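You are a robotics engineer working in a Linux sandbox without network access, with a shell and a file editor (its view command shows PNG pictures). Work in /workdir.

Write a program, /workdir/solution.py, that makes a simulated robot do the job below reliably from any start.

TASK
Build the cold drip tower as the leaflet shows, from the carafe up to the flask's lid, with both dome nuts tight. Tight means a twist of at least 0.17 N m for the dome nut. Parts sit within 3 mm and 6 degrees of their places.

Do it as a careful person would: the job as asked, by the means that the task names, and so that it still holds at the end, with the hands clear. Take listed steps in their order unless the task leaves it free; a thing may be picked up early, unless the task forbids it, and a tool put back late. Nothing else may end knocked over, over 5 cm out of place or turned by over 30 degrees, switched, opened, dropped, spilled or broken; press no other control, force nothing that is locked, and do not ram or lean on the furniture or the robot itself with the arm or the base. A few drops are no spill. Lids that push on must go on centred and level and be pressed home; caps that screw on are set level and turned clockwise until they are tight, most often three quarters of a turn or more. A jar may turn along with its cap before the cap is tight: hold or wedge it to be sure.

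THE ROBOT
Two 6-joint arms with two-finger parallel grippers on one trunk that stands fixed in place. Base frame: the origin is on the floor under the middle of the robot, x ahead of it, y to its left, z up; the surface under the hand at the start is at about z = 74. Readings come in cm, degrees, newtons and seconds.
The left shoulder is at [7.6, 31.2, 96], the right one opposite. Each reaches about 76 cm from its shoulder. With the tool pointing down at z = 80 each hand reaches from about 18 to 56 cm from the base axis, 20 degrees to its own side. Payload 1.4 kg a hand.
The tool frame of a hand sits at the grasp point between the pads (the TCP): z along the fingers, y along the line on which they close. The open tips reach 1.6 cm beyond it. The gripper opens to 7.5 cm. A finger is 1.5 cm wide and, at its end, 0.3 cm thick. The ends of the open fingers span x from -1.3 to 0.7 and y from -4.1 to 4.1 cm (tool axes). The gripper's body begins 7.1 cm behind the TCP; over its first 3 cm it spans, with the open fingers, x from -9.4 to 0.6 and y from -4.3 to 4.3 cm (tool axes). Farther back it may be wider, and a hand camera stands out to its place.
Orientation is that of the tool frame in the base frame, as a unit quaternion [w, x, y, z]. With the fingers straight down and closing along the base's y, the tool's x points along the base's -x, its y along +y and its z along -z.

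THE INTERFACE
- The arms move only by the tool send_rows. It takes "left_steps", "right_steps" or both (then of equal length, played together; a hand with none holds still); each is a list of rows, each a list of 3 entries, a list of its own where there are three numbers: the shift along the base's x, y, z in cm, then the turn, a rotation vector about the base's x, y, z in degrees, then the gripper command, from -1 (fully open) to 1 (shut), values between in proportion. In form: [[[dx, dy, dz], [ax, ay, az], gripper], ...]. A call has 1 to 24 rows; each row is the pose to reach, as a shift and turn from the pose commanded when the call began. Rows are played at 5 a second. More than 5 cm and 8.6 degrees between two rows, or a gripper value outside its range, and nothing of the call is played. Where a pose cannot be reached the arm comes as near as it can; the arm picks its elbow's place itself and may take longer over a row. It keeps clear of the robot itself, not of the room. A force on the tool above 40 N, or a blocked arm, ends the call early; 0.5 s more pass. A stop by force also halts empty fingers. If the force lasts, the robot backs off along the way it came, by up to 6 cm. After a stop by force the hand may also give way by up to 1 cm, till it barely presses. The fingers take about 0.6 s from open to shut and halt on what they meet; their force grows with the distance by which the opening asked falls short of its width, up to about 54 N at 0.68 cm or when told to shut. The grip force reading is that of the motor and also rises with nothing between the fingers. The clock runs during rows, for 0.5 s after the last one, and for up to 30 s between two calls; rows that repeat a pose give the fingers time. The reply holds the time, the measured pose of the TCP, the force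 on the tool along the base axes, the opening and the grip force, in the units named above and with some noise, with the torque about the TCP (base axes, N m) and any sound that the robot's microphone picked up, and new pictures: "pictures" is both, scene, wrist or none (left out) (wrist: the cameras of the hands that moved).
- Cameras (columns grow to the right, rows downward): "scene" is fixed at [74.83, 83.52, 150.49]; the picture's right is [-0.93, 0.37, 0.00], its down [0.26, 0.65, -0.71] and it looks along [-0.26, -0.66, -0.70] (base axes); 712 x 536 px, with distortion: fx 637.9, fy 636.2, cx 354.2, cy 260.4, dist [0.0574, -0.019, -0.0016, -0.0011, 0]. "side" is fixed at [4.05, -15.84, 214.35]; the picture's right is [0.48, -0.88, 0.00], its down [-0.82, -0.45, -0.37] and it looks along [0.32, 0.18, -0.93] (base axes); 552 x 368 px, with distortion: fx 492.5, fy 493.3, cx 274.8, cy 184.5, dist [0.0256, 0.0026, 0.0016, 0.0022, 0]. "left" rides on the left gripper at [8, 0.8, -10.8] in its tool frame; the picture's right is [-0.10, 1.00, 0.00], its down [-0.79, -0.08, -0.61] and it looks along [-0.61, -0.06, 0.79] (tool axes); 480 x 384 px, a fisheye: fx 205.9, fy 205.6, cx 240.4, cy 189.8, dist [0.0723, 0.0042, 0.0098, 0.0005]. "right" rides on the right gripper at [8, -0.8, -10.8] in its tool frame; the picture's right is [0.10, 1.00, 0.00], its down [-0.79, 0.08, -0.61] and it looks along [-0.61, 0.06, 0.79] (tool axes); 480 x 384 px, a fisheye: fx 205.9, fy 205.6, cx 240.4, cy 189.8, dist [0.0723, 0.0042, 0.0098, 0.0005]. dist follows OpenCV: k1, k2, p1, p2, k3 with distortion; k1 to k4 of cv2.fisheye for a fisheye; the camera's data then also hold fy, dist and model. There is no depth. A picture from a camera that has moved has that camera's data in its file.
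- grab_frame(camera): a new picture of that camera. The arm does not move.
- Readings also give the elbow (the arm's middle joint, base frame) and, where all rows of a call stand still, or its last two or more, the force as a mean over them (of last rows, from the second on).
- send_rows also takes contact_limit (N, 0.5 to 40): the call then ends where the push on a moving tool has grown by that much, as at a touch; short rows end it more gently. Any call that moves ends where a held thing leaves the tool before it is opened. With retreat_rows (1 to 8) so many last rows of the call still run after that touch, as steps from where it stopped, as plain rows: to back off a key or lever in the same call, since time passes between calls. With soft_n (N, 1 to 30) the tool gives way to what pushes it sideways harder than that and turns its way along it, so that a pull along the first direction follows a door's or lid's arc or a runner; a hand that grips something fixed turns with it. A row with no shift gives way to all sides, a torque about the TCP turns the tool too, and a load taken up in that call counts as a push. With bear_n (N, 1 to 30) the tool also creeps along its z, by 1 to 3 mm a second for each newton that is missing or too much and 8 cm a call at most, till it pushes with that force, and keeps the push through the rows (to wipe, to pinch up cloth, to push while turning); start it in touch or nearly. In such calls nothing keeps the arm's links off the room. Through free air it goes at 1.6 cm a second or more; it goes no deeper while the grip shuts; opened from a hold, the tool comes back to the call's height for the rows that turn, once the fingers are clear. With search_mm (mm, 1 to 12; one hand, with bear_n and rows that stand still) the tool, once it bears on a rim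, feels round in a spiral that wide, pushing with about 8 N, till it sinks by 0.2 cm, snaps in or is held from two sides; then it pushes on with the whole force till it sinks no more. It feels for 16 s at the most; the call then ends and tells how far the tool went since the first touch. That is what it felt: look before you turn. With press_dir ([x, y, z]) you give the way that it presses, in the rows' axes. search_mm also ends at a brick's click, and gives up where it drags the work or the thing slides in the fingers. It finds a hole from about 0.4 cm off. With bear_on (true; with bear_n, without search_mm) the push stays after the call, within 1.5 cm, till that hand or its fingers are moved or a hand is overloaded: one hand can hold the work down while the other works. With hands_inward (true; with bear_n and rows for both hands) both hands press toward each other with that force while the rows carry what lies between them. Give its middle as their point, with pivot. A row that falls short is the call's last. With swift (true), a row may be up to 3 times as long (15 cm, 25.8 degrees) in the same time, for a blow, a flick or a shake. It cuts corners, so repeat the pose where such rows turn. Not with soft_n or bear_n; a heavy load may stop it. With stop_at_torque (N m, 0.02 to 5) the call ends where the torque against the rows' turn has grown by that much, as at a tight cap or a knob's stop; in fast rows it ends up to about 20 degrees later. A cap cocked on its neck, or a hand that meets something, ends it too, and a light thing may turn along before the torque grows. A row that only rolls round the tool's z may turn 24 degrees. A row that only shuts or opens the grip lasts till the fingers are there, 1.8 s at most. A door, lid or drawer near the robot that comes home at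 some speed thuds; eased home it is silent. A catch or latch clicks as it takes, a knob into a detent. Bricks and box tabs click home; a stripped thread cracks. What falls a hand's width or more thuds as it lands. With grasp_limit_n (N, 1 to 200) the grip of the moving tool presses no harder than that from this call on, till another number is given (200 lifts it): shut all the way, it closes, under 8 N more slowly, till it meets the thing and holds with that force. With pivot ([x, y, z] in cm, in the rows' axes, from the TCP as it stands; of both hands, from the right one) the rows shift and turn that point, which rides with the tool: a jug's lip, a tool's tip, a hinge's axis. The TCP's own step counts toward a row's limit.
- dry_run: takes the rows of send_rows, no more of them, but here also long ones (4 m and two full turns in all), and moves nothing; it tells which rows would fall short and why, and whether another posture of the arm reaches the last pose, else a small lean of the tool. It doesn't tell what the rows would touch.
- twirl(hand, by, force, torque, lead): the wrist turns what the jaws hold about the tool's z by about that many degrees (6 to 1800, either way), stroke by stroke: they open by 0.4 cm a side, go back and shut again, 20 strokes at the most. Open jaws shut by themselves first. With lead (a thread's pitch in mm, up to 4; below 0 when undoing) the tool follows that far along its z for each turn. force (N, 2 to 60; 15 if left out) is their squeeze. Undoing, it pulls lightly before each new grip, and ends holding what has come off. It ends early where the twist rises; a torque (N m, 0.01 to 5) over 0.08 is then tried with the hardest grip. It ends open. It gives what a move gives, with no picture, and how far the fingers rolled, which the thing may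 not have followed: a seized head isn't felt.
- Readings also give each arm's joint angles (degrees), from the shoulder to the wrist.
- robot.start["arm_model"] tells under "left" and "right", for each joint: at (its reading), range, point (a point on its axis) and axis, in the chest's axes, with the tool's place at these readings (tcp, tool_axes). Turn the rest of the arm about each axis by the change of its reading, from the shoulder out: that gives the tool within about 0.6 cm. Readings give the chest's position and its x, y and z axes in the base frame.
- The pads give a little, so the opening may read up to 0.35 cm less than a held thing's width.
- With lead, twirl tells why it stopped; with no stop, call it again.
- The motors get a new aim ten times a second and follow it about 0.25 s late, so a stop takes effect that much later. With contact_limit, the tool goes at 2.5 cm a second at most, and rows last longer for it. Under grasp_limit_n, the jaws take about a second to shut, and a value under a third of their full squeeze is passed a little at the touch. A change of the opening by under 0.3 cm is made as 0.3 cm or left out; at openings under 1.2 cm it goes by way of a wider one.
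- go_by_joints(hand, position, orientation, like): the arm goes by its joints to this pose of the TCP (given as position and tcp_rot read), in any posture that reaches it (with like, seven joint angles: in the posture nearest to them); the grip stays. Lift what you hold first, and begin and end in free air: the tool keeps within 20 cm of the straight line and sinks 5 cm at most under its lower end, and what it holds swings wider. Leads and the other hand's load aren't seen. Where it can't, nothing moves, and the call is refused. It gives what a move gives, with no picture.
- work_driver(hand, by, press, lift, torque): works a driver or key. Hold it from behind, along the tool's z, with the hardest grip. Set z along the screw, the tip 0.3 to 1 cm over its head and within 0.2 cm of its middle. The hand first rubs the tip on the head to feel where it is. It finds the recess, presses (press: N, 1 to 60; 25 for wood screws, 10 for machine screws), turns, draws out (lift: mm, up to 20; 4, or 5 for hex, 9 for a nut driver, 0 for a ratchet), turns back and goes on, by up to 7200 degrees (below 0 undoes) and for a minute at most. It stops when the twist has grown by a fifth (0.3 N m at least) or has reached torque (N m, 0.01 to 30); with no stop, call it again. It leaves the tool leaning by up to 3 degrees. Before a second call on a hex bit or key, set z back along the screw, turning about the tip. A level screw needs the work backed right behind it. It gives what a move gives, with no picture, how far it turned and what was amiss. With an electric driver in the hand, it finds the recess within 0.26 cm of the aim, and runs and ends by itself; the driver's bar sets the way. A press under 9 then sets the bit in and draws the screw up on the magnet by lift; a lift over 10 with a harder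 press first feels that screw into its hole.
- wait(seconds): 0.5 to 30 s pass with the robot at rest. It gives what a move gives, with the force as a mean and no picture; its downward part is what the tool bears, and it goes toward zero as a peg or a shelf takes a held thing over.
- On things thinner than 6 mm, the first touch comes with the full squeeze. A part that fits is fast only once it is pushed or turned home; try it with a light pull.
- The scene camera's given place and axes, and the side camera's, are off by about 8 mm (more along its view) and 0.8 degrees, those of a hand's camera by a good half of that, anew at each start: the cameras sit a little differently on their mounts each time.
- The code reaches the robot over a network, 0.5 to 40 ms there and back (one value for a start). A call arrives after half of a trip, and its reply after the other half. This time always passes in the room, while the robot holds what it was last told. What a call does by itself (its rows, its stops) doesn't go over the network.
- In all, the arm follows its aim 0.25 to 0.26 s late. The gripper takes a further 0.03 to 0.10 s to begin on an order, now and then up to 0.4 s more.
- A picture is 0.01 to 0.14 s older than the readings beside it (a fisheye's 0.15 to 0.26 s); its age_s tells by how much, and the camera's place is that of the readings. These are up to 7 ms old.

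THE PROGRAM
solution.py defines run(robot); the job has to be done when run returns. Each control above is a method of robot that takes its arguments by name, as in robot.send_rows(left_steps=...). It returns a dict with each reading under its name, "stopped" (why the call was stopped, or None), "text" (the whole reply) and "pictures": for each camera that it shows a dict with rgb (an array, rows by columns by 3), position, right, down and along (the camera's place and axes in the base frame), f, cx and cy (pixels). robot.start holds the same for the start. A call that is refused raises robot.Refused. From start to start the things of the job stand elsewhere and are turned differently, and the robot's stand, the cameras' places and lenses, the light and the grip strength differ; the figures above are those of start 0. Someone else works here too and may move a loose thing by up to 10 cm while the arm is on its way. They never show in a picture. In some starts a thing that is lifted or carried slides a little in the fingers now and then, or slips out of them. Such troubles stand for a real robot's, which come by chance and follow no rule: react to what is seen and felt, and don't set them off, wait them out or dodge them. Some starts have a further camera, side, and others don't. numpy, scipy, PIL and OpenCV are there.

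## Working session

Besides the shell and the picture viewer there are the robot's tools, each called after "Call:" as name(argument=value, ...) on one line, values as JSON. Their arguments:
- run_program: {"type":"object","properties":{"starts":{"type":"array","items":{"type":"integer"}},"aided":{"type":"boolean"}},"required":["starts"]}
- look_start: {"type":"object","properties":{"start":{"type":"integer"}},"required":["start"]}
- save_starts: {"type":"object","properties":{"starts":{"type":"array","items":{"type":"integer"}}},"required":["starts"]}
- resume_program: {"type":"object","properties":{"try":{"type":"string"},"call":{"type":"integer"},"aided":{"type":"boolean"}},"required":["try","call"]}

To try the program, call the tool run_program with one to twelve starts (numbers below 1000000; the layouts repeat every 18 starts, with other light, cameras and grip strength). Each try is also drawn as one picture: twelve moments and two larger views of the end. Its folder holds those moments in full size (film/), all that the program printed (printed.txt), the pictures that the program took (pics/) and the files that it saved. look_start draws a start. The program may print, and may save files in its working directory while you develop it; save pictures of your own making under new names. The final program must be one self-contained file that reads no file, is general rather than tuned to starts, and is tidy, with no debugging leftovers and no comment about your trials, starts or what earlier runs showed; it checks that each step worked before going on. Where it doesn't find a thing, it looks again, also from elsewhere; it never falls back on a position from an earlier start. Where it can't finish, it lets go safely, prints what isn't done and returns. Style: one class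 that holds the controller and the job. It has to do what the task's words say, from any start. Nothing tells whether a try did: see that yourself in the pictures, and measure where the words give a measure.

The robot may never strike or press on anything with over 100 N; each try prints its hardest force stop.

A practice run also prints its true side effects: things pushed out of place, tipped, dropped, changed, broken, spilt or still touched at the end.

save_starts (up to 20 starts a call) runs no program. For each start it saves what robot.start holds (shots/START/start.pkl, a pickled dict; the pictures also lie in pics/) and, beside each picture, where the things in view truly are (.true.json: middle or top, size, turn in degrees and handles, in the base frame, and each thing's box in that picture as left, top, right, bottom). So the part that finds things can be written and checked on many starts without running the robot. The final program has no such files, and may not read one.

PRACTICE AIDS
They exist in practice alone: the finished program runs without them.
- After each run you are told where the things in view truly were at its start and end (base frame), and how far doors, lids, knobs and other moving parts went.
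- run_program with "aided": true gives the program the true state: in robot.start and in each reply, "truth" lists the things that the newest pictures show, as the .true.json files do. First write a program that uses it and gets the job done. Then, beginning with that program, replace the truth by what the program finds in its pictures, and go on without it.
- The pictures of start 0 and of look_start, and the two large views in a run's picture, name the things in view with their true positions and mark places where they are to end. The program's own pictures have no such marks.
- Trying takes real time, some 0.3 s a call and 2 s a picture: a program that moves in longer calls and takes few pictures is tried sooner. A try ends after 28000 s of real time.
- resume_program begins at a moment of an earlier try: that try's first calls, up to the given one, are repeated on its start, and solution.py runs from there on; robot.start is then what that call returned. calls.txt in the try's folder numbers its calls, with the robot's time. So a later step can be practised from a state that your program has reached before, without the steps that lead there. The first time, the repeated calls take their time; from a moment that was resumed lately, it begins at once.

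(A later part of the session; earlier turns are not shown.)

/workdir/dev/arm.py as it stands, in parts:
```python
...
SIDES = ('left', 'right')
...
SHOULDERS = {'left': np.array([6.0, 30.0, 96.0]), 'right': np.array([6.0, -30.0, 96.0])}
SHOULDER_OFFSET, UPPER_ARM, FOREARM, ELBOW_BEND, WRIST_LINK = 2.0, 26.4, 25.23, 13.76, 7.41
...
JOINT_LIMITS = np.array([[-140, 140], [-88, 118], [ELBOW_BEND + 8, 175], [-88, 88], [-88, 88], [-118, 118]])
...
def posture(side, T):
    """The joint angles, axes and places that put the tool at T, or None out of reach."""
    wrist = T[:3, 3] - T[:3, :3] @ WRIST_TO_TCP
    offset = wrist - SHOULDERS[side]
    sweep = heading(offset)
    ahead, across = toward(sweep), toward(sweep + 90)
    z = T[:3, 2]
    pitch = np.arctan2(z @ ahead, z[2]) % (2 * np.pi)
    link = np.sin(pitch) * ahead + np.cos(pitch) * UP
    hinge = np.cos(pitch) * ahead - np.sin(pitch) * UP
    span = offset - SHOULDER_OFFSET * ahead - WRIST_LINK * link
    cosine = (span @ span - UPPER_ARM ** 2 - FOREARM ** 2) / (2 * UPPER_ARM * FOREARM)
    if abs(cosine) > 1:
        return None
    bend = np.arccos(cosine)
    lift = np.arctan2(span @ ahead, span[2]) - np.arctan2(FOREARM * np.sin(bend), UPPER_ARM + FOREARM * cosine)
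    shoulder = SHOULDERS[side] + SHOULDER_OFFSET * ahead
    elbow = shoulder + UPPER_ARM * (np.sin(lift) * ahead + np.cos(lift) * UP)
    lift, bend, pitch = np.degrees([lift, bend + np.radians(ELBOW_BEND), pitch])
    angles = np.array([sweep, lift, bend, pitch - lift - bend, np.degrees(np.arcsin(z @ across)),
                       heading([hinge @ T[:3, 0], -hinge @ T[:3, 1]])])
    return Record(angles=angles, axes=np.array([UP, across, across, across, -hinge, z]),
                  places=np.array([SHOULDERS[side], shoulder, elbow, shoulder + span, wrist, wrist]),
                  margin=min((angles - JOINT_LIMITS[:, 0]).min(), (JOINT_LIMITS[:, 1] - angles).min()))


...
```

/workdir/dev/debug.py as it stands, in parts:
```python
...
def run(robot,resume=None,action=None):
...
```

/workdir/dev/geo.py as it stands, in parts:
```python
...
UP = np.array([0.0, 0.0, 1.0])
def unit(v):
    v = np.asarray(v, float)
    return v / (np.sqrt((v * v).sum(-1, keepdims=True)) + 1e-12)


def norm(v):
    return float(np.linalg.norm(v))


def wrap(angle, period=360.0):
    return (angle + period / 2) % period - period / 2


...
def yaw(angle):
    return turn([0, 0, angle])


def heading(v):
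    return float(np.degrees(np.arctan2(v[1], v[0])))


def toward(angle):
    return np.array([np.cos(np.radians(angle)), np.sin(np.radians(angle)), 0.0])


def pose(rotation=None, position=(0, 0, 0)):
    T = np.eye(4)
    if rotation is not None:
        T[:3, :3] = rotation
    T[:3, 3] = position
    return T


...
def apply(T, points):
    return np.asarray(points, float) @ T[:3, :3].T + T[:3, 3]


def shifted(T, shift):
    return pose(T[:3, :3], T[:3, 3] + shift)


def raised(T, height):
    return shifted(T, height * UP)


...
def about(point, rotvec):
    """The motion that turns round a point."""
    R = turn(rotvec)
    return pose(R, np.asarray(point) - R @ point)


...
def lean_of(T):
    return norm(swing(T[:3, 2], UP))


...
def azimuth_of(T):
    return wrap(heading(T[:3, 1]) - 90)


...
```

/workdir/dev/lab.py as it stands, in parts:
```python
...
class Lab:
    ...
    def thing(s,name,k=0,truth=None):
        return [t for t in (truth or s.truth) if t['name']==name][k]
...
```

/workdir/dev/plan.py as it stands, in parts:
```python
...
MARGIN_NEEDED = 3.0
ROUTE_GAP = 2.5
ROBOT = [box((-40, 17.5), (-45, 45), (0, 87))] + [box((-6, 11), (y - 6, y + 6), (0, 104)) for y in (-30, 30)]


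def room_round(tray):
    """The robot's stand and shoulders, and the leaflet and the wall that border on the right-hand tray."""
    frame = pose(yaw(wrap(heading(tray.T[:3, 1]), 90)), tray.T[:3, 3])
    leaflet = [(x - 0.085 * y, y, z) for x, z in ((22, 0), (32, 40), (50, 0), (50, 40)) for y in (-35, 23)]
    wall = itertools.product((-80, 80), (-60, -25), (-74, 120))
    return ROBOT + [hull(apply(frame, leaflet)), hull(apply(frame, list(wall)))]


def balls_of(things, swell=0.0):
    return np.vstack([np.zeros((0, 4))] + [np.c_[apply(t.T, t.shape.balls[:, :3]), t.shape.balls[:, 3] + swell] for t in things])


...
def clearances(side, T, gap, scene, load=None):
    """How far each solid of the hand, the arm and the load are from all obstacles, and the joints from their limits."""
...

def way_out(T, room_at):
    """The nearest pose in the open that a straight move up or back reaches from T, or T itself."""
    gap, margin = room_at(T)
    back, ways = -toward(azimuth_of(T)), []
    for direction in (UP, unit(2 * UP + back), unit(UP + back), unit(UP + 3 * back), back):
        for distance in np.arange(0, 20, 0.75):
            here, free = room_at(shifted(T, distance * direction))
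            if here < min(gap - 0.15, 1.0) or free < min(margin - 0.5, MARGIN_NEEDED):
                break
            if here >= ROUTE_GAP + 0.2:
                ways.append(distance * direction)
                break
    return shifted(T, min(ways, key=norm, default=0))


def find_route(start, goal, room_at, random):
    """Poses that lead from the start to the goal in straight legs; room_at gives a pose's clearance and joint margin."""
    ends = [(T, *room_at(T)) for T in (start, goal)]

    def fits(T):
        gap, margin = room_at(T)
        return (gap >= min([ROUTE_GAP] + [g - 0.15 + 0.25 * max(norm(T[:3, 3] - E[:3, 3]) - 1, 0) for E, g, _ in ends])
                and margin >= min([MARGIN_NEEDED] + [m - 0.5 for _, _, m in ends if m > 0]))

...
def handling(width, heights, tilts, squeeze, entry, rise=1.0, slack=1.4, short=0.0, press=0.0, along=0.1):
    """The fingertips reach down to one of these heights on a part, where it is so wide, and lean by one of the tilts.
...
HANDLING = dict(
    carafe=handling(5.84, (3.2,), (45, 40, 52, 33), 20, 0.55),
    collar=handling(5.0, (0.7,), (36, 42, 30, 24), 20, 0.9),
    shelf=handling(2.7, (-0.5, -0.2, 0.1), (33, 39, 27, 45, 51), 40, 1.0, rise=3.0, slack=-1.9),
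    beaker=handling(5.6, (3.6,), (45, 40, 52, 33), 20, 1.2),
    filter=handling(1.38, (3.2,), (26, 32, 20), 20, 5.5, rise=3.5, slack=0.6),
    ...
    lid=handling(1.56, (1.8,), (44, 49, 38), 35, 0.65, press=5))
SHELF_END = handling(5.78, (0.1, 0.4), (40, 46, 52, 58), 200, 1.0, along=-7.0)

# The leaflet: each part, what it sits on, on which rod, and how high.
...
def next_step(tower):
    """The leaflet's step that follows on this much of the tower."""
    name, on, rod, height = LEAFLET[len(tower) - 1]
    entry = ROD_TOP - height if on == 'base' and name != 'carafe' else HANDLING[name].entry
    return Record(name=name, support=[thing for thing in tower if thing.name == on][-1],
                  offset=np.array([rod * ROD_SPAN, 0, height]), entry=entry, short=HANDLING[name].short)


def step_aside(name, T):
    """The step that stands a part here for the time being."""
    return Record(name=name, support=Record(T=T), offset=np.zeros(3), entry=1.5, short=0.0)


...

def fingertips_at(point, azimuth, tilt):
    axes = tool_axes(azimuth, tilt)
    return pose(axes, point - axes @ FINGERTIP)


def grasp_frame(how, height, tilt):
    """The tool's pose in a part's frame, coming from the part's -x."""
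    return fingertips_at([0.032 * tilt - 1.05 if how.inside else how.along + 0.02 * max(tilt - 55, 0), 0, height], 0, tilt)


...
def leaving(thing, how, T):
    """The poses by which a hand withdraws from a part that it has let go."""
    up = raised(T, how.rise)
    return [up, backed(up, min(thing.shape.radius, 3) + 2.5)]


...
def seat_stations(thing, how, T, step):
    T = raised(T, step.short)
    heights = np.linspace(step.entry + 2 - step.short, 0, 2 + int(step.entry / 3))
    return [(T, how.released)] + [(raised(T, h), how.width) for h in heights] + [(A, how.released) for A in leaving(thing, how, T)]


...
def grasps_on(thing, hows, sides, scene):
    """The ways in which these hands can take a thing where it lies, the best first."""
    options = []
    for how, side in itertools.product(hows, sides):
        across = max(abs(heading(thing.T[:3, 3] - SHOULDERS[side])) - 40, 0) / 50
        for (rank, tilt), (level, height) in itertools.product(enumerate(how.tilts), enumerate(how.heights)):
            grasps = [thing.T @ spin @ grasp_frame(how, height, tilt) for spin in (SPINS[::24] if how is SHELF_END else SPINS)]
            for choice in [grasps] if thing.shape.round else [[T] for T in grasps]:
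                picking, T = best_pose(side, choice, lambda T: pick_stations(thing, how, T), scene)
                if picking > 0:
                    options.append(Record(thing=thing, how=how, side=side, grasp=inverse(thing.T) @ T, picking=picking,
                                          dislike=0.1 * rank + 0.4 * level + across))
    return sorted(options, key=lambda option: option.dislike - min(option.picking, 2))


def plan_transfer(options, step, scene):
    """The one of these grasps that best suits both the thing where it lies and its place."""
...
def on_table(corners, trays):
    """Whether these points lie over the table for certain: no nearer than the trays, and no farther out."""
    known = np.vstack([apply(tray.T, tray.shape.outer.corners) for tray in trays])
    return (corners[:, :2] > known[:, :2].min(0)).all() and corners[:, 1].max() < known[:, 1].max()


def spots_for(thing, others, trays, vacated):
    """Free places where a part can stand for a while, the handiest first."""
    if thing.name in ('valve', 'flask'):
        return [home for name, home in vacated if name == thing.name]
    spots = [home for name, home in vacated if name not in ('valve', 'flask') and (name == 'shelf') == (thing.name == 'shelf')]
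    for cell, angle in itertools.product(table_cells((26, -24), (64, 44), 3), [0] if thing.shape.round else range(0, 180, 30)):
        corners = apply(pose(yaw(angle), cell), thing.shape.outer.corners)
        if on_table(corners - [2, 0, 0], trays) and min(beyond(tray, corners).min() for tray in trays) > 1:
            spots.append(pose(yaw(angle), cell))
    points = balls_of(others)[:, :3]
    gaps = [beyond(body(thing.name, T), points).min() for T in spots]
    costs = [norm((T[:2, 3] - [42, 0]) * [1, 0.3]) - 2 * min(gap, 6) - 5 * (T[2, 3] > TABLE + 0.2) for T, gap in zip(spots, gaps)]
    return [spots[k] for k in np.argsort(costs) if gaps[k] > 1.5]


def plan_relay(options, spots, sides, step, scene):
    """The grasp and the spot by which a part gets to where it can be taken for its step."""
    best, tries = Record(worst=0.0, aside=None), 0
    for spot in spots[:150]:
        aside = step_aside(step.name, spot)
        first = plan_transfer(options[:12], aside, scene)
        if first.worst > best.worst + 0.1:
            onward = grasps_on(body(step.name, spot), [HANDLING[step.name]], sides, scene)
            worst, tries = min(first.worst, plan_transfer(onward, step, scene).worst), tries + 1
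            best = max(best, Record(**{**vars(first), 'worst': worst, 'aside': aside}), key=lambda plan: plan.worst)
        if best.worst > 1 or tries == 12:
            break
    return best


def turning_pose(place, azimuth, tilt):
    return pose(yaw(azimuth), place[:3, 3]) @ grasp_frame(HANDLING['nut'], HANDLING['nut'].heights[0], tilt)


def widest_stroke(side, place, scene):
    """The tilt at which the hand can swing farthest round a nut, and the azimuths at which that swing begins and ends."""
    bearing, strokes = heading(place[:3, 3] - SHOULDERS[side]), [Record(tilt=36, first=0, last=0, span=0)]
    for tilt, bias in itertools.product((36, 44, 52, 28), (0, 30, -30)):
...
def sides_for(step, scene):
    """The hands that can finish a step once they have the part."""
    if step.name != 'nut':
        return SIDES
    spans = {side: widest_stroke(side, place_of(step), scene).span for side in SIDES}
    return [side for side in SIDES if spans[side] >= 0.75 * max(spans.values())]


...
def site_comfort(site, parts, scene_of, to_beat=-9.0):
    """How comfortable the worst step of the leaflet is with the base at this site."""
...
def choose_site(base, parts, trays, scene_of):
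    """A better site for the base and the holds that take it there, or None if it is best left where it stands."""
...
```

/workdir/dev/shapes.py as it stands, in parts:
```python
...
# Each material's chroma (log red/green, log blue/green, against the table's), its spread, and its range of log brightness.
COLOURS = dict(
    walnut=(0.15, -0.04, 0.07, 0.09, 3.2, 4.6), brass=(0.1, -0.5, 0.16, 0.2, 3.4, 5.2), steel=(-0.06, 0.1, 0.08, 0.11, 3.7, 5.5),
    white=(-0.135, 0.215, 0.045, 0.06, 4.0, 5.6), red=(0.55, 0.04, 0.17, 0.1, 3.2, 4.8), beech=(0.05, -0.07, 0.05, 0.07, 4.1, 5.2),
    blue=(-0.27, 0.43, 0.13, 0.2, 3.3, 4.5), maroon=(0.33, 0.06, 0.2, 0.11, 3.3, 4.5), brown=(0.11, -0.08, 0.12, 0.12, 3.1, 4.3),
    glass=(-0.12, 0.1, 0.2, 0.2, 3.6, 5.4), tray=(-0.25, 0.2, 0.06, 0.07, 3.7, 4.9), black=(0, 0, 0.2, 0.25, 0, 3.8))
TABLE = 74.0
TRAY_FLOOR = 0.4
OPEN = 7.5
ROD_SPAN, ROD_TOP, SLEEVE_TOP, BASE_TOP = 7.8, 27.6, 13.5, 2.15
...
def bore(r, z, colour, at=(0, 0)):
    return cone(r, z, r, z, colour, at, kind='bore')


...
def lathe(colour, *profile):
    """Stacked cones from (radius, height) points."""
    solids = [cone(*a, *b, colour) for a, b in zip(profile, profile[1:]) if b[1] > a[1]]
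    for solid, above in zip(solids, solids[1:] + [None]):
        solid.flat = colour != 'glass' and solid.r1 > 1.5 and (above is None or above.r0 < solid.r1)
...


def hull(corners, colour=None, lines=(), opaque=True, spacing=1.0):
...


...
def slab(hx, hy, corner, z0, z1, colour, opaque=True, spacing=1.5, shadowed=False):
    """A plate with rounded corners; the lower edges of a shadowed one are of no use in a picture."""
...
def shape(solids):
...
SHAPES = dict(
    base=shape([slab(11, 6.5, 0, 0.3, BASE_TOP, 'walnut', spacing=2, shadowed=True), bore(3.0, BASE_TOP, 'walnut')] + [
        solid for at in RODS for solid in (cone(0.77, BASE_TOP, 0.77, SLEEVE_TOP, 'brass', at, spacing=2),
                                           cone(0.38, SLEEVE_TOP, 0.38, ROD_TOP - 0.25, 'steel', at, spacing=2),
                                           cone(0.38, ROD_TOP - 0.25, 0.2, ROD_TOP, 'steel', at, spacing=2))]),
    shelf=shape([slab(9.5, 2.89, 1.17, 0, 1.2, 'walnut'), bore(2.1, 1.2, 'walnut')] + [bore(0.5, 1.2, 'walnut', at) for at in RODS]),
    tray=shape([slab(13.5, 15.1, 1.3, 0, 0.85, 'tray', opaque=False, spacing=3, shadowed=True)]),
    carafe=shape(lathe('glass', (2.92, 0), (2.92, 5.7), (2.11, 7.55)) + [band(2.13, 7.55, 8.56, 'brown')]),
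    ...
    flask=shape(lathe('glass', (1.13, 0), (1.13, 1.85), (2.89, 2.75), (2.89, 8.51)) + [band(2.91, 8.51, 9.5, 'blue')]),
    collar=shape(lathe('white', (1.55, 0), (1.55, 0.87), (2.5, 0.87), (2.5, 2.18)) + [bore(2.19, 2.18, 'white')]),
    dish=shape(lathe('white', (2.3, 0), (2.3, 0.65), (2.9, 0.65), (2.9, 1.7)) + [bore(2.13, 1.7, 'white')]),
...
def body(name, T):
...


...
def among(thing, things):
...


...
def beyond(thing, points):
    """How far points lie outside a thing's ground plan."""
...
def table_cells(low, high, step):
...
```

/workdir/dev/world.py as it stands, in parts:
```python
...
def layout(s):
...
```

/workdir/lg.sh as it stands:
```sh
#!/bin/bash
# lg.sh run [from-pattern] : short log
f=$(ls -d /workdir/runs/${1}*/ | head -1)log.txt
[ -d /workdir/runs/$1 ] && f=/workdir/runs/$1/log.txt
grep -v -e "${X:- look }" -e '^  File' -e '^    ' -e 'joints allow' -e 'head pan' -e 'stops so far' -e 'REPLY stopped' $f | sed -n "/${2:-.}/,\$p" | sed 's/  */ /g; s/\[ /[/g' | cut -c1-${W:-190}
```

```bash
cd /workdir/dev; cat >> t11.py <<'E'
    if run[-2:]=='14':
        back=-toward(azimuth_of(goal))
        for d in (UP,unit(2*UP+back),unit(UP+back),back):
            out=[]
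            for k in np.arange(0,20,2.5):
                r,m=clearances(side,shifted(goal,k*d),b.gap(side),scene,th); out.append('%.1f#%d/%.0f'%(r.min(),r.argmin(),m))
            print(d,*out)
        print([(t.name,t.T[:2,3].round(0).tolist()) for t in b.things])
        break
E
python3 t11.py; cat site3.py; cd ..; W=200 ./lg.sh 043_start10 "pick seal" | head -40
```

```text
043_start14 left carafe 1.0060431498896811 base [35.33 12.3 ] -28.703782050851384 other [48.47 -5.17 88.88] 89.96606187497821
  start [42.34 51.88 82.89] az -12 tilt 39 gap 1.7 #12 margin 58.9 [ 39.  26. 112.  15. -30.  43.]
  first [40.78 52.22 84.48] az -12 tilt 39 gap 2.8 #0 margin 58.0 [ 41.  23. 113.  19. -31.  45.]
  goal [34.98 11.89 82.79] az 54 tilt 39 gap 1.4 #5 margin 18.9 [ -44.   27.  109.   50.   39. -100.]
  last [34.98 11.89 82.79] az 54 tilt 39 gap 1.4 #5 margin 18.9 [ -44.   27.  109.   50.   39. -100.]
[0. 0. 1.] 1.4#5/19 1.8#5/19 1.8#5/19 1.8#5/19 1.8#5/16 1.8#5/11 1.8#5/5 -9.0#0/-90
[-0.26 -0.36  0.89] 1.4#5/19 1.8#5/17 1.8#5/14 1.8#5/12 1.8#5/10 1.9#5/6 -9.0#0/-90 -9.0#0/-90
[-0.42 -0.57  0.71] 1.4#5/19 1.8#5/15 1.8#5/12 1.8#5/8 1.8#5/5 2.8#5/2 -9.0#0/-90 -9.0#0/-90
[-0.59 -0.81 -0.  ] 1.4#5/19 1.6#5/14 1.8#5/9 1.8#5/4 1.0#10/0 -9.0#0/-90 -9.0#0/-90 -9.0#0/-90
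[('base', [35.0, 12.0]), ('flask', [44.0, 35.0]), ('beaker', [44.0, 44.0]), ('carafe', [43.0, 52.0]), ('dish', [34.0, 35.0]), ('collar', [36.0, 51.0]), ('filter', [34.0, 43.0]), ('seal', [24.0, 47.0]), ('lid', [25.0, 38.0]), ('shelf', [37.0, -19.0]), ('shelf', [38.0, -4.0]), ('spacer', [29.0, -29.0]), ('spacer', [30.0, -9.0]), ('valve', [28.0, -19.0]), ('nut', [24.0, -26.0]), ('nut', [24.0, -11.0])]
from world import *
from multiprocessing import Pool
def sc(room): return lambda balls: Record(balls=balls,room=room,errors={h:np.zeros(18) for h in SHOULDERS})
def f(s):
    B,tr=layout(s); room=room_round(tr[1]); base=[b for b in B if b.name=='base'][0]; t=time.time(); parts=[b for b in B if b is not base]; S=sc(room)
    out=f'{s:2d} {site_comfort(base.T,parts,S):4.1f} {base.T[:2,3]} {heading(base.T[:3,0]):.0f}'
    c=choose_site(base,parts,tr,S)
    if c: base.T=c[0]; out+=f' -> {site_comfort(base.T,parts,S):4.1f} {base.T[:2,3]} {heading(base.T[:3,0]):.0f} '+' '.join(str(list(vars(h).values())) for h in c[1].values())
    out+=' %.0fs\n   '%(time.time()-t); tower=[base]; vac=[]
    while len(tower)<16:
        step=next_step(tower); c=[b for b in B if b.name==step.name and not among(b,tower)]
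        def scene(b): return S(balls_of([o for o in B if o is not b]))
        sides=sides_for(step,scene(c[0])); P=[plan_transfer(grasps_on(b,[HANDLING[b.name]],sides,scene(b)),step,scene(b)) for b in c]; k=int(np.argmax([p.score for p in P])); p=P[k]; b=c[k]
        def show(p): return f'{p.side[0]}{180-lean_of(p.grasp):.0f}:{p.worst:.1f}' if p.worst>0 else '--'
        out+=f' {step.name[:2]} {show(p)}'
        if p.worst<.6:
            r=plan_relay(grasps_on(b,makeshifts(b.name),SIDES,scene(b)),spots_for(b,[o for o in B if o is not b],tr,vac),sides,step,scene(b))
            out+=f' [RELAY {show(r)} {r.aside and r.aside.support.T[:3,3]}]'
        vac.append((b.name,b.T)); b.T=place_of(step); tower.append(b)
    return out+' %.0fs'%(time.time()-t)
if __name__=='__main__':
    with Pool(2) as P: print('\n'.join(P.map(f,list(map(int,sys.argv[1:])) or range(18),1)))
[726 827s] pick seal left az 19 tilt 38 worst 3.0 [39.15 39.71 74.45]
[736 840s] gap 3.92 grip moved [-0.14 0.02 0.04 -0.04 0.35 0.24]
[736 840s] seat seal
[738 847s] REPLY heard thud
[738 847s] CUT stopped in row 16 (left hand): the held thing left the tool; the commanded pose is now the measured one
[738 847s] TROUBLE RuntimeError('stopped in row 16 (left hand): the held thing left the tool; the commanded pose is now the measured one') drive:311 < glide:316 < travel:370 < seat:565 < add_part:701 
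[738 847s] == saved t11
[738 847s] LOST seal [45.97 16.66 107.69] gap 1.84
[739 848s] FIND AGAIN seal [45.97 16.66 74.4 ]
[741 851s] TRUTH elsewhere seal [50.6, 16.3, 77.3] tilt 180 yaw -86.0
[741 851s] f345 find l ['seal'] 
[743 853s] f346 find l ['seal'] 
[745 855s] f347 find l ['seal'] 
[747 858s] f348 find r ['seal'] 
[749 861s] f349 find l ['seal'] 
[751 863s] f350 find l ['seal'] 
[753 867s] f351 find l ['seal'] 
[755 869s] f352 find r ['seal'] 
[757 873s] f353 find l ['seal'] 
[759 877s] f354 find l ['seal'] 
[761 879s] f355 find l ['seal'] 
[763 883s] f356 find r ['seal'] 
[765 885s] f357 find l ['seal'] 
[765 885s] TROUBLE RuntimeError('cannot find: seal') search:418 < find_again:739 < recover:780 < persist:787
[765 885s] == saved t12
[767 888s] f358 find l ['seal'] 
[769 890s] f359 find l ['seal'] 
[771 893s] f360 find r ['seal'] 
[773 895s] f361 find l ['seal'] 
[775 898s] f362 find l ['seal'] 
[777 902s] f363 find l ['seal'] 
[779 905s] f364 find r ['seal'] 
[781 909s] f365 find l ['seal'] 
[783 913s] f366 find l ['seal'] 
[785 916s] f367 find l ['seal'] 
[787 920s] f368 find r ['seal'] 
[789 922s] f369 find l ['seal'] 
[789 922s] TROUBLE RuntimeError('cannot find: seal') search:418 < recover:781 < persist:787
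[789 922s] == saved t13
[791 924s] f370 find l ['seal'] 
```

```bash
cd /workdir/dev; cp job.py job_v5.py; cp plan.py plan_v5.py; python3 - <<'E'
import re
def sub(path,pairs):
    s=open(path).read()
    for a,b in pairs:
        assert s.count(a)==1,(path,a,s.count(a))
        s=s.replace(a,b)
    open(path,'w').write(s)
open('edit.py','w').write('''def sub(path,pairs):
    s=open(path).read()
    for a,b in pairs:
        assert s.count(a)==1,(path,a,s.count(a))
        s=s.replace(a,b)
    open(path,'w').write(s)
def swap(path,start,end,new):
    s=open(path).read(); assert s.count(start)==1,(start,s.count(start)); i=s.index(start); j=s.index(end,i+1)
    open(path,'w').write(s[:i]+new+s[j:])
''')
from edit import *
sub('arm.py',[('''    """The joint angles, axes and places that put the tool at T, or None out of reach."""''',
'''    """The joint angles, axes and places that put the tool at T, or None out of reach.

    The margin is in degrees to the nearest joint limit; a centimetre of spare reach counts as three."""'''),
('''                  margin=min((angles - JOINT_LIMITS[:, 0]).min(), (JOINT_LIMITS[:, 1] - angles).min()))''',
'''                  margin=min((angles - JOINT_LIMITS[:, 0]).min(), (JOINT_LIMITS[:, 1] - angles).min(),
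                             3 * (UPPER_ARM + FOREARM - norm(span))))''')])
swap('shapes.py','COLOURS = dict(','TABLE = 74.0','''COLOURS = dict(
    walnut=(0.17, -0.05, 0.07, 0.09, 3.2, 4.6), brass=(0.14, -0.58, 0.16, 0.21, 3.2, 5.2), steel=(-0.05, 0.1, 0.07, 0.1, 3.5, 5.5),
    white=(-0.12, 0.19, 0.052, 0.07, 3.8, 5.6), red=(0.6, 0.0, 0.17, 0.11, 3.2, 4.8), beech=(0.06, -0.09, 0.05, 0.07, 4.0, 5.2),
    blue=(-0.28, 0.47, 0.14, 0.21, 3.1, 4.5), maroon=(0.4, 0.05, 0.22, 0.11, 3.1, 4.5), brown=(0.1, -0.06, 0.12, 0.14, 2.9, 4.3),
    glass=(-0.12, 0.1, 0.2, 0.2, 3.6, 5.4), tray=(-0.25, 0.2, 0.06, 0.07, 3.7, 4.9), black=(0, 0, 0.2, 0.25, 0, 3.8))
''')
sub('shapes.py',[("collar=shape(lathe('white', (1.55, 0), (1.55, 0.87), (2.5, 0.87), (2.5, 2.18)) + [bore(2.19, 2.18, 'white')]),","collar=shape(lathe('steel', (1.55, 0), (1.55, 0.87), (2.5, 0.87), (2.5, 2.18)) + [bore(2.19, 2.18, 'steel')]),"),
("TRAY_FLOOR = 0.4\n","TRAY_FLOOR, TRAY_RIM, RIB_TOP = 0.4, 0.85, 1.55\nRIB_PAIRS, RIB_SPAN = (1.6, 10.2), 4.8\n"),
("slab(13.5, 15.1, 1.3, 0, 0.85, 'tray'","slab(13.5, 15.1, 1.3, 0, TRAY_RIM, 'tray'")])
swap('plan.py','def room_round(tray):','def balls_of(','''def tray_frame(tray):
    """A tray's pose with x pointing away from the robot."""
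    return pose(yaw(wrap(heading(tray.T[:3, 1]), 90)), tray.T[:3, 3])


def room_round(tray):
    """The robot's stand and shoulders, and the leaflet and the wall that border on the right-hand tray."""
    leaflet = [(x - 0.085 * y, y, z) for x, z in ((22, 0), (32, 40), (50, 0), (50, 40)) for y in (-35, 23)]
    wall = itertools.product((-80, 80), (-60, -25), (-74, 120))
    return ROBOT + [hull(apply(tray_frame(tray), leaflet)), hull(apply(tray_frame(tray), list(wall)))]


def ridges_of(trays):
    """Balls along the trays' rims, and along the ribs of the right-hand one on which the shelves lie."""
    points = [np.zeros((0, 3))]
    for tray in trays:
        corners = np.array([[1, 1, 1], [-1, 1, 1], [-1, -1, 1], [1, -1, 1]]) * (tray.shape.outer.corners.max(0) - 0.3)
        points += [apply(tray.T, np.linspace(corners[k - 1], corners[k], 40)) for k in range(4)]
    for tray, x, y in itertools.product(trays[1:], RIB_PAIRS, (-RIB_SPAN, RIB_SPAN)):
        points.append(apply(tray_frame(tray), np.linspace([x - 2.7, y, RIB_TOP - 0.3], [x + 2.7, y, RIB_TOP - 0.3], 9)))
    return np.pad(np.vstack(points), ((0, 0), (0, 1)), constant_values=0.3)


''')
sub('plan.py',[
('ROUTE_GAP = 2.5\n','ROUTE_GAP, TIGHT_GAP = 2.5, 1.4\n'),
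('def way_out(T, room_at):','def way_out(T, room_at, needed):'),
('if here >= ROUTE_GAP + 0.2:','if here >= needed + 0.2:'),
('def find_route(start, goal, room_at, random):','def find_route(start, goal, room_at, needed, random):'),
('gap >= min([ROUTE_GAP] +','gap >= min([needed] +'),
("shelf=handling(2.7, (-0.5, -0.2, 0.1), (33, 39, 27, 45, 51), 40, 1.0, rise=3.0, slack=-1.9),","shelf=handling(2.7, (-0.65, -0.45), (27, 30, 23), 200, 1.0, rise=3.0, slack=-1.9),"),
("SHELF_END = handling(5.78, (0.1, 0.4), (40, 46, 52, 58), 200, 1.0, along=-7.0)\n","""SHELF_END = handling(5.78, (0.1, 0.4), (30, 38, 20, 46, 52, 10), 200, 1.0, along=-7.0)
ANY_TILT = (36, 27, 45, 18, 9, 0, -6, -12, 54, 63, 72)

# Fingers that spread in a shelf's hole hold it firmly only while they are so deep in it that their gap stays under this.
DEEP_GAP = 2.78
"""),
('''offset=np.array([rod * ROD_SPAN, 0, height]), entry=entry, short=HANDLING[name].short)''',
'''offset=np.array([rod * ROD_SPAN, 0, height]), entry=entry, short=HANDLING[name].short,
                  leans=((entry - 2.4, entry + 1.6), (0, 10 * (name == 'shelf'))))'''),
('0.032 * tilt - 1.05 if how.inside','0.032 * tilt - 0.85 if how.inside'),
('''    T = raised(T, step.short)
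    heights = np.linspace(step.entry + 2 - step.short, 0, 2 + int(step.entry / 3))
    return [(T, how.released)] + [(raised(T, h), how.width) for h in heights] + [(A, how.released) for A in leaving(thing, how, T)]''',
'''    way_down = [hovering(step, T, height) for height in np.linspace(step.entry + 2, step.short, 2 + int(step.entry / 2))]
    way_off = way_down[-1:] + leaving(thing, how, way_down[-1])
    return [(A, how.released) for A in way_off[:1]] + [(A, how.width) for A in way_down] + [(A, how.released) for A in way_off[1:]]'''),
('''dislike=0.1 * rank + 0.4 * level + across))''','''dislike=0.1 * rank + 0.4 * level + across + how.inside * max(tilt - 30, 0) / 25))'''),
])
swap('plan.py','def step_aside(name, T):','def fingertips_at(','''def step_aside(name, T, lean=0):
    """The step that stands a part here for the time being; it may be let go leaning on its edge."""
    edge = SHAPES[name].outer.corners[:, 1].max() * np.sin(np.radians(abs(lean)))
    return Record(name=name, support=Record(T=T), offset=edge * UP, entry=1.5, short=0.0, leans=((0,), (lean,)))


def place_of(step):
    return pose(yaw(heading(step.support.T[:3, 0])), apply(step.support.T, step.offset))


def hovering(step, T, height):
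    """The tool's pose that has a part so high over its place, from the pose T that has it there.

    Round the tops of the rods a shelf leans about its long axis, which leaves its holes in line and adds to the reach."""
    place = place_of(step)
    axis = place[:3, 0] * np.sign(place[:3, 0] @ T[:3, 1]) if step.name == 'shelf' else toward(azimuth_of(T) + 90)
    return raised(about(place[:3, 3], -np.interp(height, *step.leans) * axis) @ T, height)


def makeshifts(name):
    """The ways to hold a part that serve for moving it to a handier place."""
    if name == 'shelf':
        return [SHELF_END, Record(**{**vars(HANDLING[name]), 'heights': (-0.5, 0.1), 'tilts': (27, 18, 34, 41, 48, 55)})]
    return [Record(**{**vars(HANDLING[name]), 'tilts': ANY_TILT})]


''')
swap('plan.py','def spots_for(','def turning_pose(','''def spots_for(thing, others, trays, vacated):
    """Free places where a part can stand for a while, the handiest first."""
    if thing.name in ('valve', 'flask'):
        return [home for name, home in vacated if name == thing.name]
    if thing.name == 'shelf':
        spots = [tray_frame(trays[1]) @ pose(yaw(90 + angle), [x, 0, RIB_TOP]) for x in RIB_PAIRS for angle in (0, 12, -12, 24, -24)]
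    else:
        spots = [home for name, home in vacated if name not in ('valve', 'flask', 'shelf')]
        for cell in table_cells((26, -24), (64, 44), 3):
            corners = thing.shape.outer.corners + cell
            if on_table(corners - [2, 0, 0], trays) and min(beyond(tray, corners).min() for tray in trays) > 1:
                spots.append(pose(None, cell))
    points = balls_of(others)[:, :3]
    gaps = [beyond(body(thing.name, T), points).min() for T in spots]
    costs = [norm((T[:2, 3] - [42, 0]) * [1, 0.3]) - 2 * min(gap, 6) - 5 * (T[2, 3] > TABLE + 0.2) for T, gap in zip(spots, gaps)]
    return [spots[k] for k in np.argsort(costs, kind='stable') if gaps[k] > 1.5]


def steps_aside(name, spots):
    return [step_aside(name, spot, lean) for lean in ((0, 12, 24) if name == 'shelf' else (0,)) for spot in spots[:150]]


def plan_relay(options, spots, sides, step, scene):
    """The grasp and the spot by which a part gets to where it can be taken for its step."""
    best, tries = Record(worst=0.0, aside=None), 0
    for aside in steps_aside(step.name, spots):
        first = plan_transfer(options[:12], aside, scene)
        if first.worst > best.worst + 0.1:
            onward = grasps_on(body(step.name, aside.support.T), [HANDLING[step.name]], sides, scene)
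            worst, tries = min(first.worst, plan_transfer(onward, step, scene).worst), tries + 1
            best = max(best, Record(**{**vars(first), 'worst': worst, 'aside': aside}), key=lambda plan: plan.worst)
        if best.worst > 1 or tries == 12:
            break
    return best


''')
E
cat > site3.py <<'E'
from world import *
from multiprocessing import Pool
def sc(room,tr): 
    R=ridges_of(tr)
    return lambda balls: Record(balls=np.vstack([balls,R]),room=room,errors={h:np.zeros(18) for h in SHOULDERS})
def f(s):
    B,tr=layout(s); room=room_round(tr[1]); base=[b for b in B if b.name=='base'][0]; t=time.time(); parts=[b for b in B if b is not base]; S=sc(room,tr)
    out=f'{s:2d} {site_comfort(base.T,parts,S):4.2f} {base.T[:2,3]} {heading(base.T[:3,0]):.0f}'
    c=choose_site(base,parts,tr,S)
    if c: base.T=c[0]; out+=f' -> {site_comfort(base.T,parts,S):4.2f} {base.T[:2,3]} {heading(base.T[:3,0]):.0f} '
    out+=' %.0fs\n   '%(time.time()-t); tower=[base]; vac=[]
    while len(tower)<16:
        step=next_step(tower); c=[b for b in B if b.name==step.name and not among(b,tower)]
        def scene(b): return S(balls_of([o for o in B if o is not b]))
        sides=sides_for(step,scene(c[0])); P=[plan_transfer(grasps_on(b,[HANDLING[b.name]],sides,scene(b)),step,scene(b)) for b in c]; k=int(np.argmax([p.score for p in P])); p=P[k]; b=c[k]
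        def show(p): return f'{p.side[0]}{180-lean_of(p.grasp):.0f}:{p.worst:.1f}' if p.worst>0 else '--'
        out+=f' {step.name[:2]} {show(p)}'
        if p.worst<.7:
            r=plan_relay(grasps_on(b,makeshifts(b.name),SIDES,scene(b)),spots_for(b,[o for o in B if o is not b],tr,vac),sides,step,scene(b))
            out+=f' [RELAY {show(r)} {"END" if r.aside and r.how is SHELF_END else ""} {r.aside and r.aside.support.T[:2,3].round()}]'
        vac.append((b.name,b.T)); b.T=place_of(step); tower.append(b)
    return out+' %.0fs'%(time.time()-t)
if __name__=='__main__':
    with Pool(2) as P: print('\n'.join(P.map(f,list(map(int,sys.argv[1:])) or range(18),1)))
E
sed -n 1,14p world.py | tail -10; export OMP_NUM_THREADS=1; time python3 site3.py
```

```text
    v=[b for b in B if b.name=='valve'][0]; f=[b for b in B if b.name=='filter'][0]
    def tray(b,off):
        R=yaw(wrap(heading(b.T[:3,0]),180) ); R=R if R[0,1]>0 else R@yaw(180)
        return body('tray',pose(R,(b.T[:3,3]+R@[0,off,0])*[1,1,0]+[0,0,74]))
    for b in B:
        if b.shape.round: b.T0=b.T.copy()
    tr=[tray([b for b in B if b.name=='filter'][0],0),tray(v,7.3)]; tr[0].T[:3,:3]=yaw(90)
    for b in B:
        if b.shape.round: b.T[:3,:3]=np.eye(3)
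    return B,tr
 0 -9.00 [52.6 10.1] -18 -> 1.10 [39.5  7.5] -90  34s
    ca l40:1.1 co l36:1.9 sh r30:2.2 be l45:1.7 fi l20:1.9 di l36:1.5 sp r45:1.2 sp r52:1.2 sh r30:1.5 nu r36:2.3 nu l42:1.5 va r40:2.3 se l38:3.0 fl l48:3.0 li l44:3.0 40s
 1 -9.00 [44.9  5.9] -33 -> 1.10 [41.   4.5] -0  10s
    ca l45:1.1 co l36:1.7 sh r27:2.2 be l45:1.5 fi l20:1.9 di l36:1.3 sp r52:1.2 sp r45:1.2 sh r30:1.1 nu l36:2.3 nu r36:2.0 va r40:2.4 se l38:2.7 fl l48:3.0 li l44:2.4 16s
 2 0.30 [38.2  8. ] -140 -> 1.10 [38.  3.] -170  13s
    ca l45:1.2 co l36:1.9 sh r27:1.9 be l45:1.7 fi l20:2.1 di l30:1.5 sp r45:1.2 sp r45:1.2 sh r27:1.9 nu r30:1.1 nu l42:0.6 [RELAY r180:1.0  [ 30. -14.]] va r40:2.1 se l38:1.2 fl l48:3.0 li l44:1.1 21s
 3 -9.00 [62.8  3.7] 0 -> 1.17 [45.5  0. ] -90  6s
    ca l45:1.2 co l36:1.9 sh r27:2.3 be l45:1.7 fi l32:1.4 di l36:1.4 sp r45:1.2 sp r52:1.2 sh -- [RELAY r41:1.7  [ 55. -29.]] nu r36:2.3 nu l42:2.3 va r40:2.4 se l38:2.9 fl l48:3.0 li l49:1.3 12s
 4 0.49 [43.   4.6] 84 -> 1.07 [39.5  4.5] 90  24s
    ca l40:1.1 co l36:1.9 sh r27:2.6 be l45:1.7 fi l20:2.1 di l36:1.6 sp r52:1.2 sp r45:1.2 sh r30:0.7 nu l36:2.3 nu r36:1.5 va r40:2.3 se l38:2.3 fl l48:3.0 li l44:1.4 31s
 5 -9.00 [38.7 12.9] -148 -> 1.12 [38.   7.5] 180  8s
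    ca l45:1.1 co l36:1.7 sh r27:2.4 be l45:1.5 fi l20:1.9 di l36:1.4 sp r45:1.2 sp r52:1.2 sh r30:2.0 nu r36:1.1 nu l42:1.1 va r40:2.3 se l44:1.8 fl l48:3.0 li l44:1.0 16s
 6 -9.00 [50.1 11.4] -142 61s
    ca l45:1.2 co l36:2.0 sh -- [RELAY --  None] be l45:1.8 fi l26:1.5 di l36:1.6 sp l45:1.2 sp l60:1.2 sh -- [RELAY --  None] nu r42:2.3 nu l42:2.2 va l40:2.3 se l38:3.0 fl l48:3.0 li l49:2.4 73s
 7 -9.00 [62.3  8.3] 147 34s
    ca l45:0.2 [RELAY l36:1.2  [44. -3.]] co -- [RELAY --  None] sh -- [RELAY --  None] be l52:0.3 [RELAY l45:0.3  [44. -3.]] fi -- [RELAY --  None] di l42:0.7 [RELAY l36:0.7  [44. 18.]] sp l52:1.2 sp -- [RELAY --  None] sh -- [RELAY --  None] nu l42:2.3 nu -- [RELAY --  None] va -- [RELAY --  None] se -- [RELAY --  None] fl l55:0.5 [RELAY --  None] li -- [RELAY --  None] 64s
 8 -9.00 [46.7  6.1] -109 -> 1.19 [41.  6.] -100  9s
    ca l45:1.2 co l36:2.0 sh r30:1.8 be l45:1.8 fi l20:1.9 di l36:1.5 sp r45:1.2 sp r52:1.2 sh -- [RELAY r27:1.5  [ 49. -24.]] nu r30:1.9 nu l42:1.4 va r40:2.2 se l38:2.3 fl l48:3.0 li l44:2.1 16s
 9 -9.00 [38.5 12.9] -113 -> 1.12 [38.   7.5] 180  17s
    ca l45:1.1 co l36:1.7 sh r27:2.4 be l45:1.5 fi l20:1.9 di l36:1.4 sp r45:1.2 sp r52:1.2 sh r30:1.2 nu r30:2.0 nu l36:1.9 va r40:2.3 se l38:2.4 fl l48:3.0 li l44:2.2 25s
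10 -9.00 [46.7 10.6] 175 -> 1.18 [41.   4.5] 90  8s
    ca l45:1.2 co l36:1.9 sh r27:2.3 be l45:1.7 fi l20:2.1 di l36:1.6 sp r52:1.2 sp r45:1.2 sh r30:1.0 nu l36:2.2 nu r36:2.3 va r40:2.4 se l38:3.0 fl l48:3.0 li l44:2.9 13s
11 -9.00 [49.3  2. ] 13 -> -8.80 [45.5  1.5] -0  21s
    ca l45:1.1 co l36:1.7 sh r30:1.9 be l45:1.5 fi l26:1.2 di l36:1.3 sp r52:1.2 sp r45:1.2 sh -- [RELAY r27:1.3  [ 52. -30.]] nu l42:1.5 nu r36:2.3 va r40:2.3 se l38:3.0 fl l48:3.0 li l49:1.9 27s
12 0.30 [39.5  4.7] -124 -> 1.10 [38.  3.] -170  16s
    ca l45:1.2 co l36:1.9 sh r27:2.5 be l45:1.7 fi l20:2.1 di l36:1.5 sp r45:1.2 sp r45:1.2 sh -- [RELAY r41:1.8  [ 50. -24.]] nu r30:1.9 nu l42:1.2 va r40:2.5 se l38:2.4 fl l48:3.0 li l44:2.2 23s
13 -9.00 [50.9 12.1] 92 22s
    ca l45:1.2 co l36:2.0 sh -- [RELAY --  None] be l45:1.8 fi l26:1.5 di l36:1.7 sp l45:1.2 sp r52:1.2 sh -- [RELAY --  None] nu l36:2.3 nu l42:1.0 va l40:2.4 se l38:3.0 fl l48:3.0 li l49:2.1 30s
14 -8.80 [35.1 12.2] 151 22s
    ca l40:1.0 co l36:1.3 sh r30:2.2 be l45:1.1 fi l20:1.5 di l42:1.3 sp r45:1.2 sp r45:1.1 sh -- [RELAY r27:2.2  [ 37. -19.]] nu r36:1.1 nu r42:0.9 va r40:2.3 se l38:1.8 fl l48:3.0 li l38:1.7 33s
15 -9.00 [36.7 11.9] 177 -> 1.12 [38.  6.] -180  8s
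    ca l45:1.1 co l36:1.7 sh r27:2.6 be l45:1.5 fi l20:1.9 di l36:1.4 sp r45:1.2 sp r52:1.2 sh r30:2.0 nu r36:1.0 nu l36:1.0 va r40:2.3 se l44:1.7 fl l48:3.0 li l44:1.2 16s
16 1.01 [39.9  7.9] 133 5s
    ca l45:1.0 co l36:1.5 sh r30:2.8 be l45:1.3 fi l26:1.3 di l36:1.2 sp r45:1.2 sp r45:1.2 sh r30:1.0 nu l42:0.5 [RELAY r6:0.9  [ 28. -14.]] nu -- [RELAY r12:0.8  [ 28. -14.]] va r40:2.1 se l38:1.0 fl l48:3.0 li l38:1.5 18s
17 -9.00 [58.4 -4. ] 32 -> 0.76 [45.5 -1.5] 90  25s
    ca l45:1.2 co l36:1.9 sh r27:2.3 be l45:1.7 fi l32:1.3 di l36:1.5 sp r52:1.2 sp r45:1.2 sh r30:1.5 nu l42:0.4 [RELAY l45:1.4  [53. 18.]] nu r36:2.3 va r40:2.3 se l38:2.2 fl l48:3.0 li r49:1.9 31s
real	4m23.730s
user	8m20.735s
sys	0m0.154s
```

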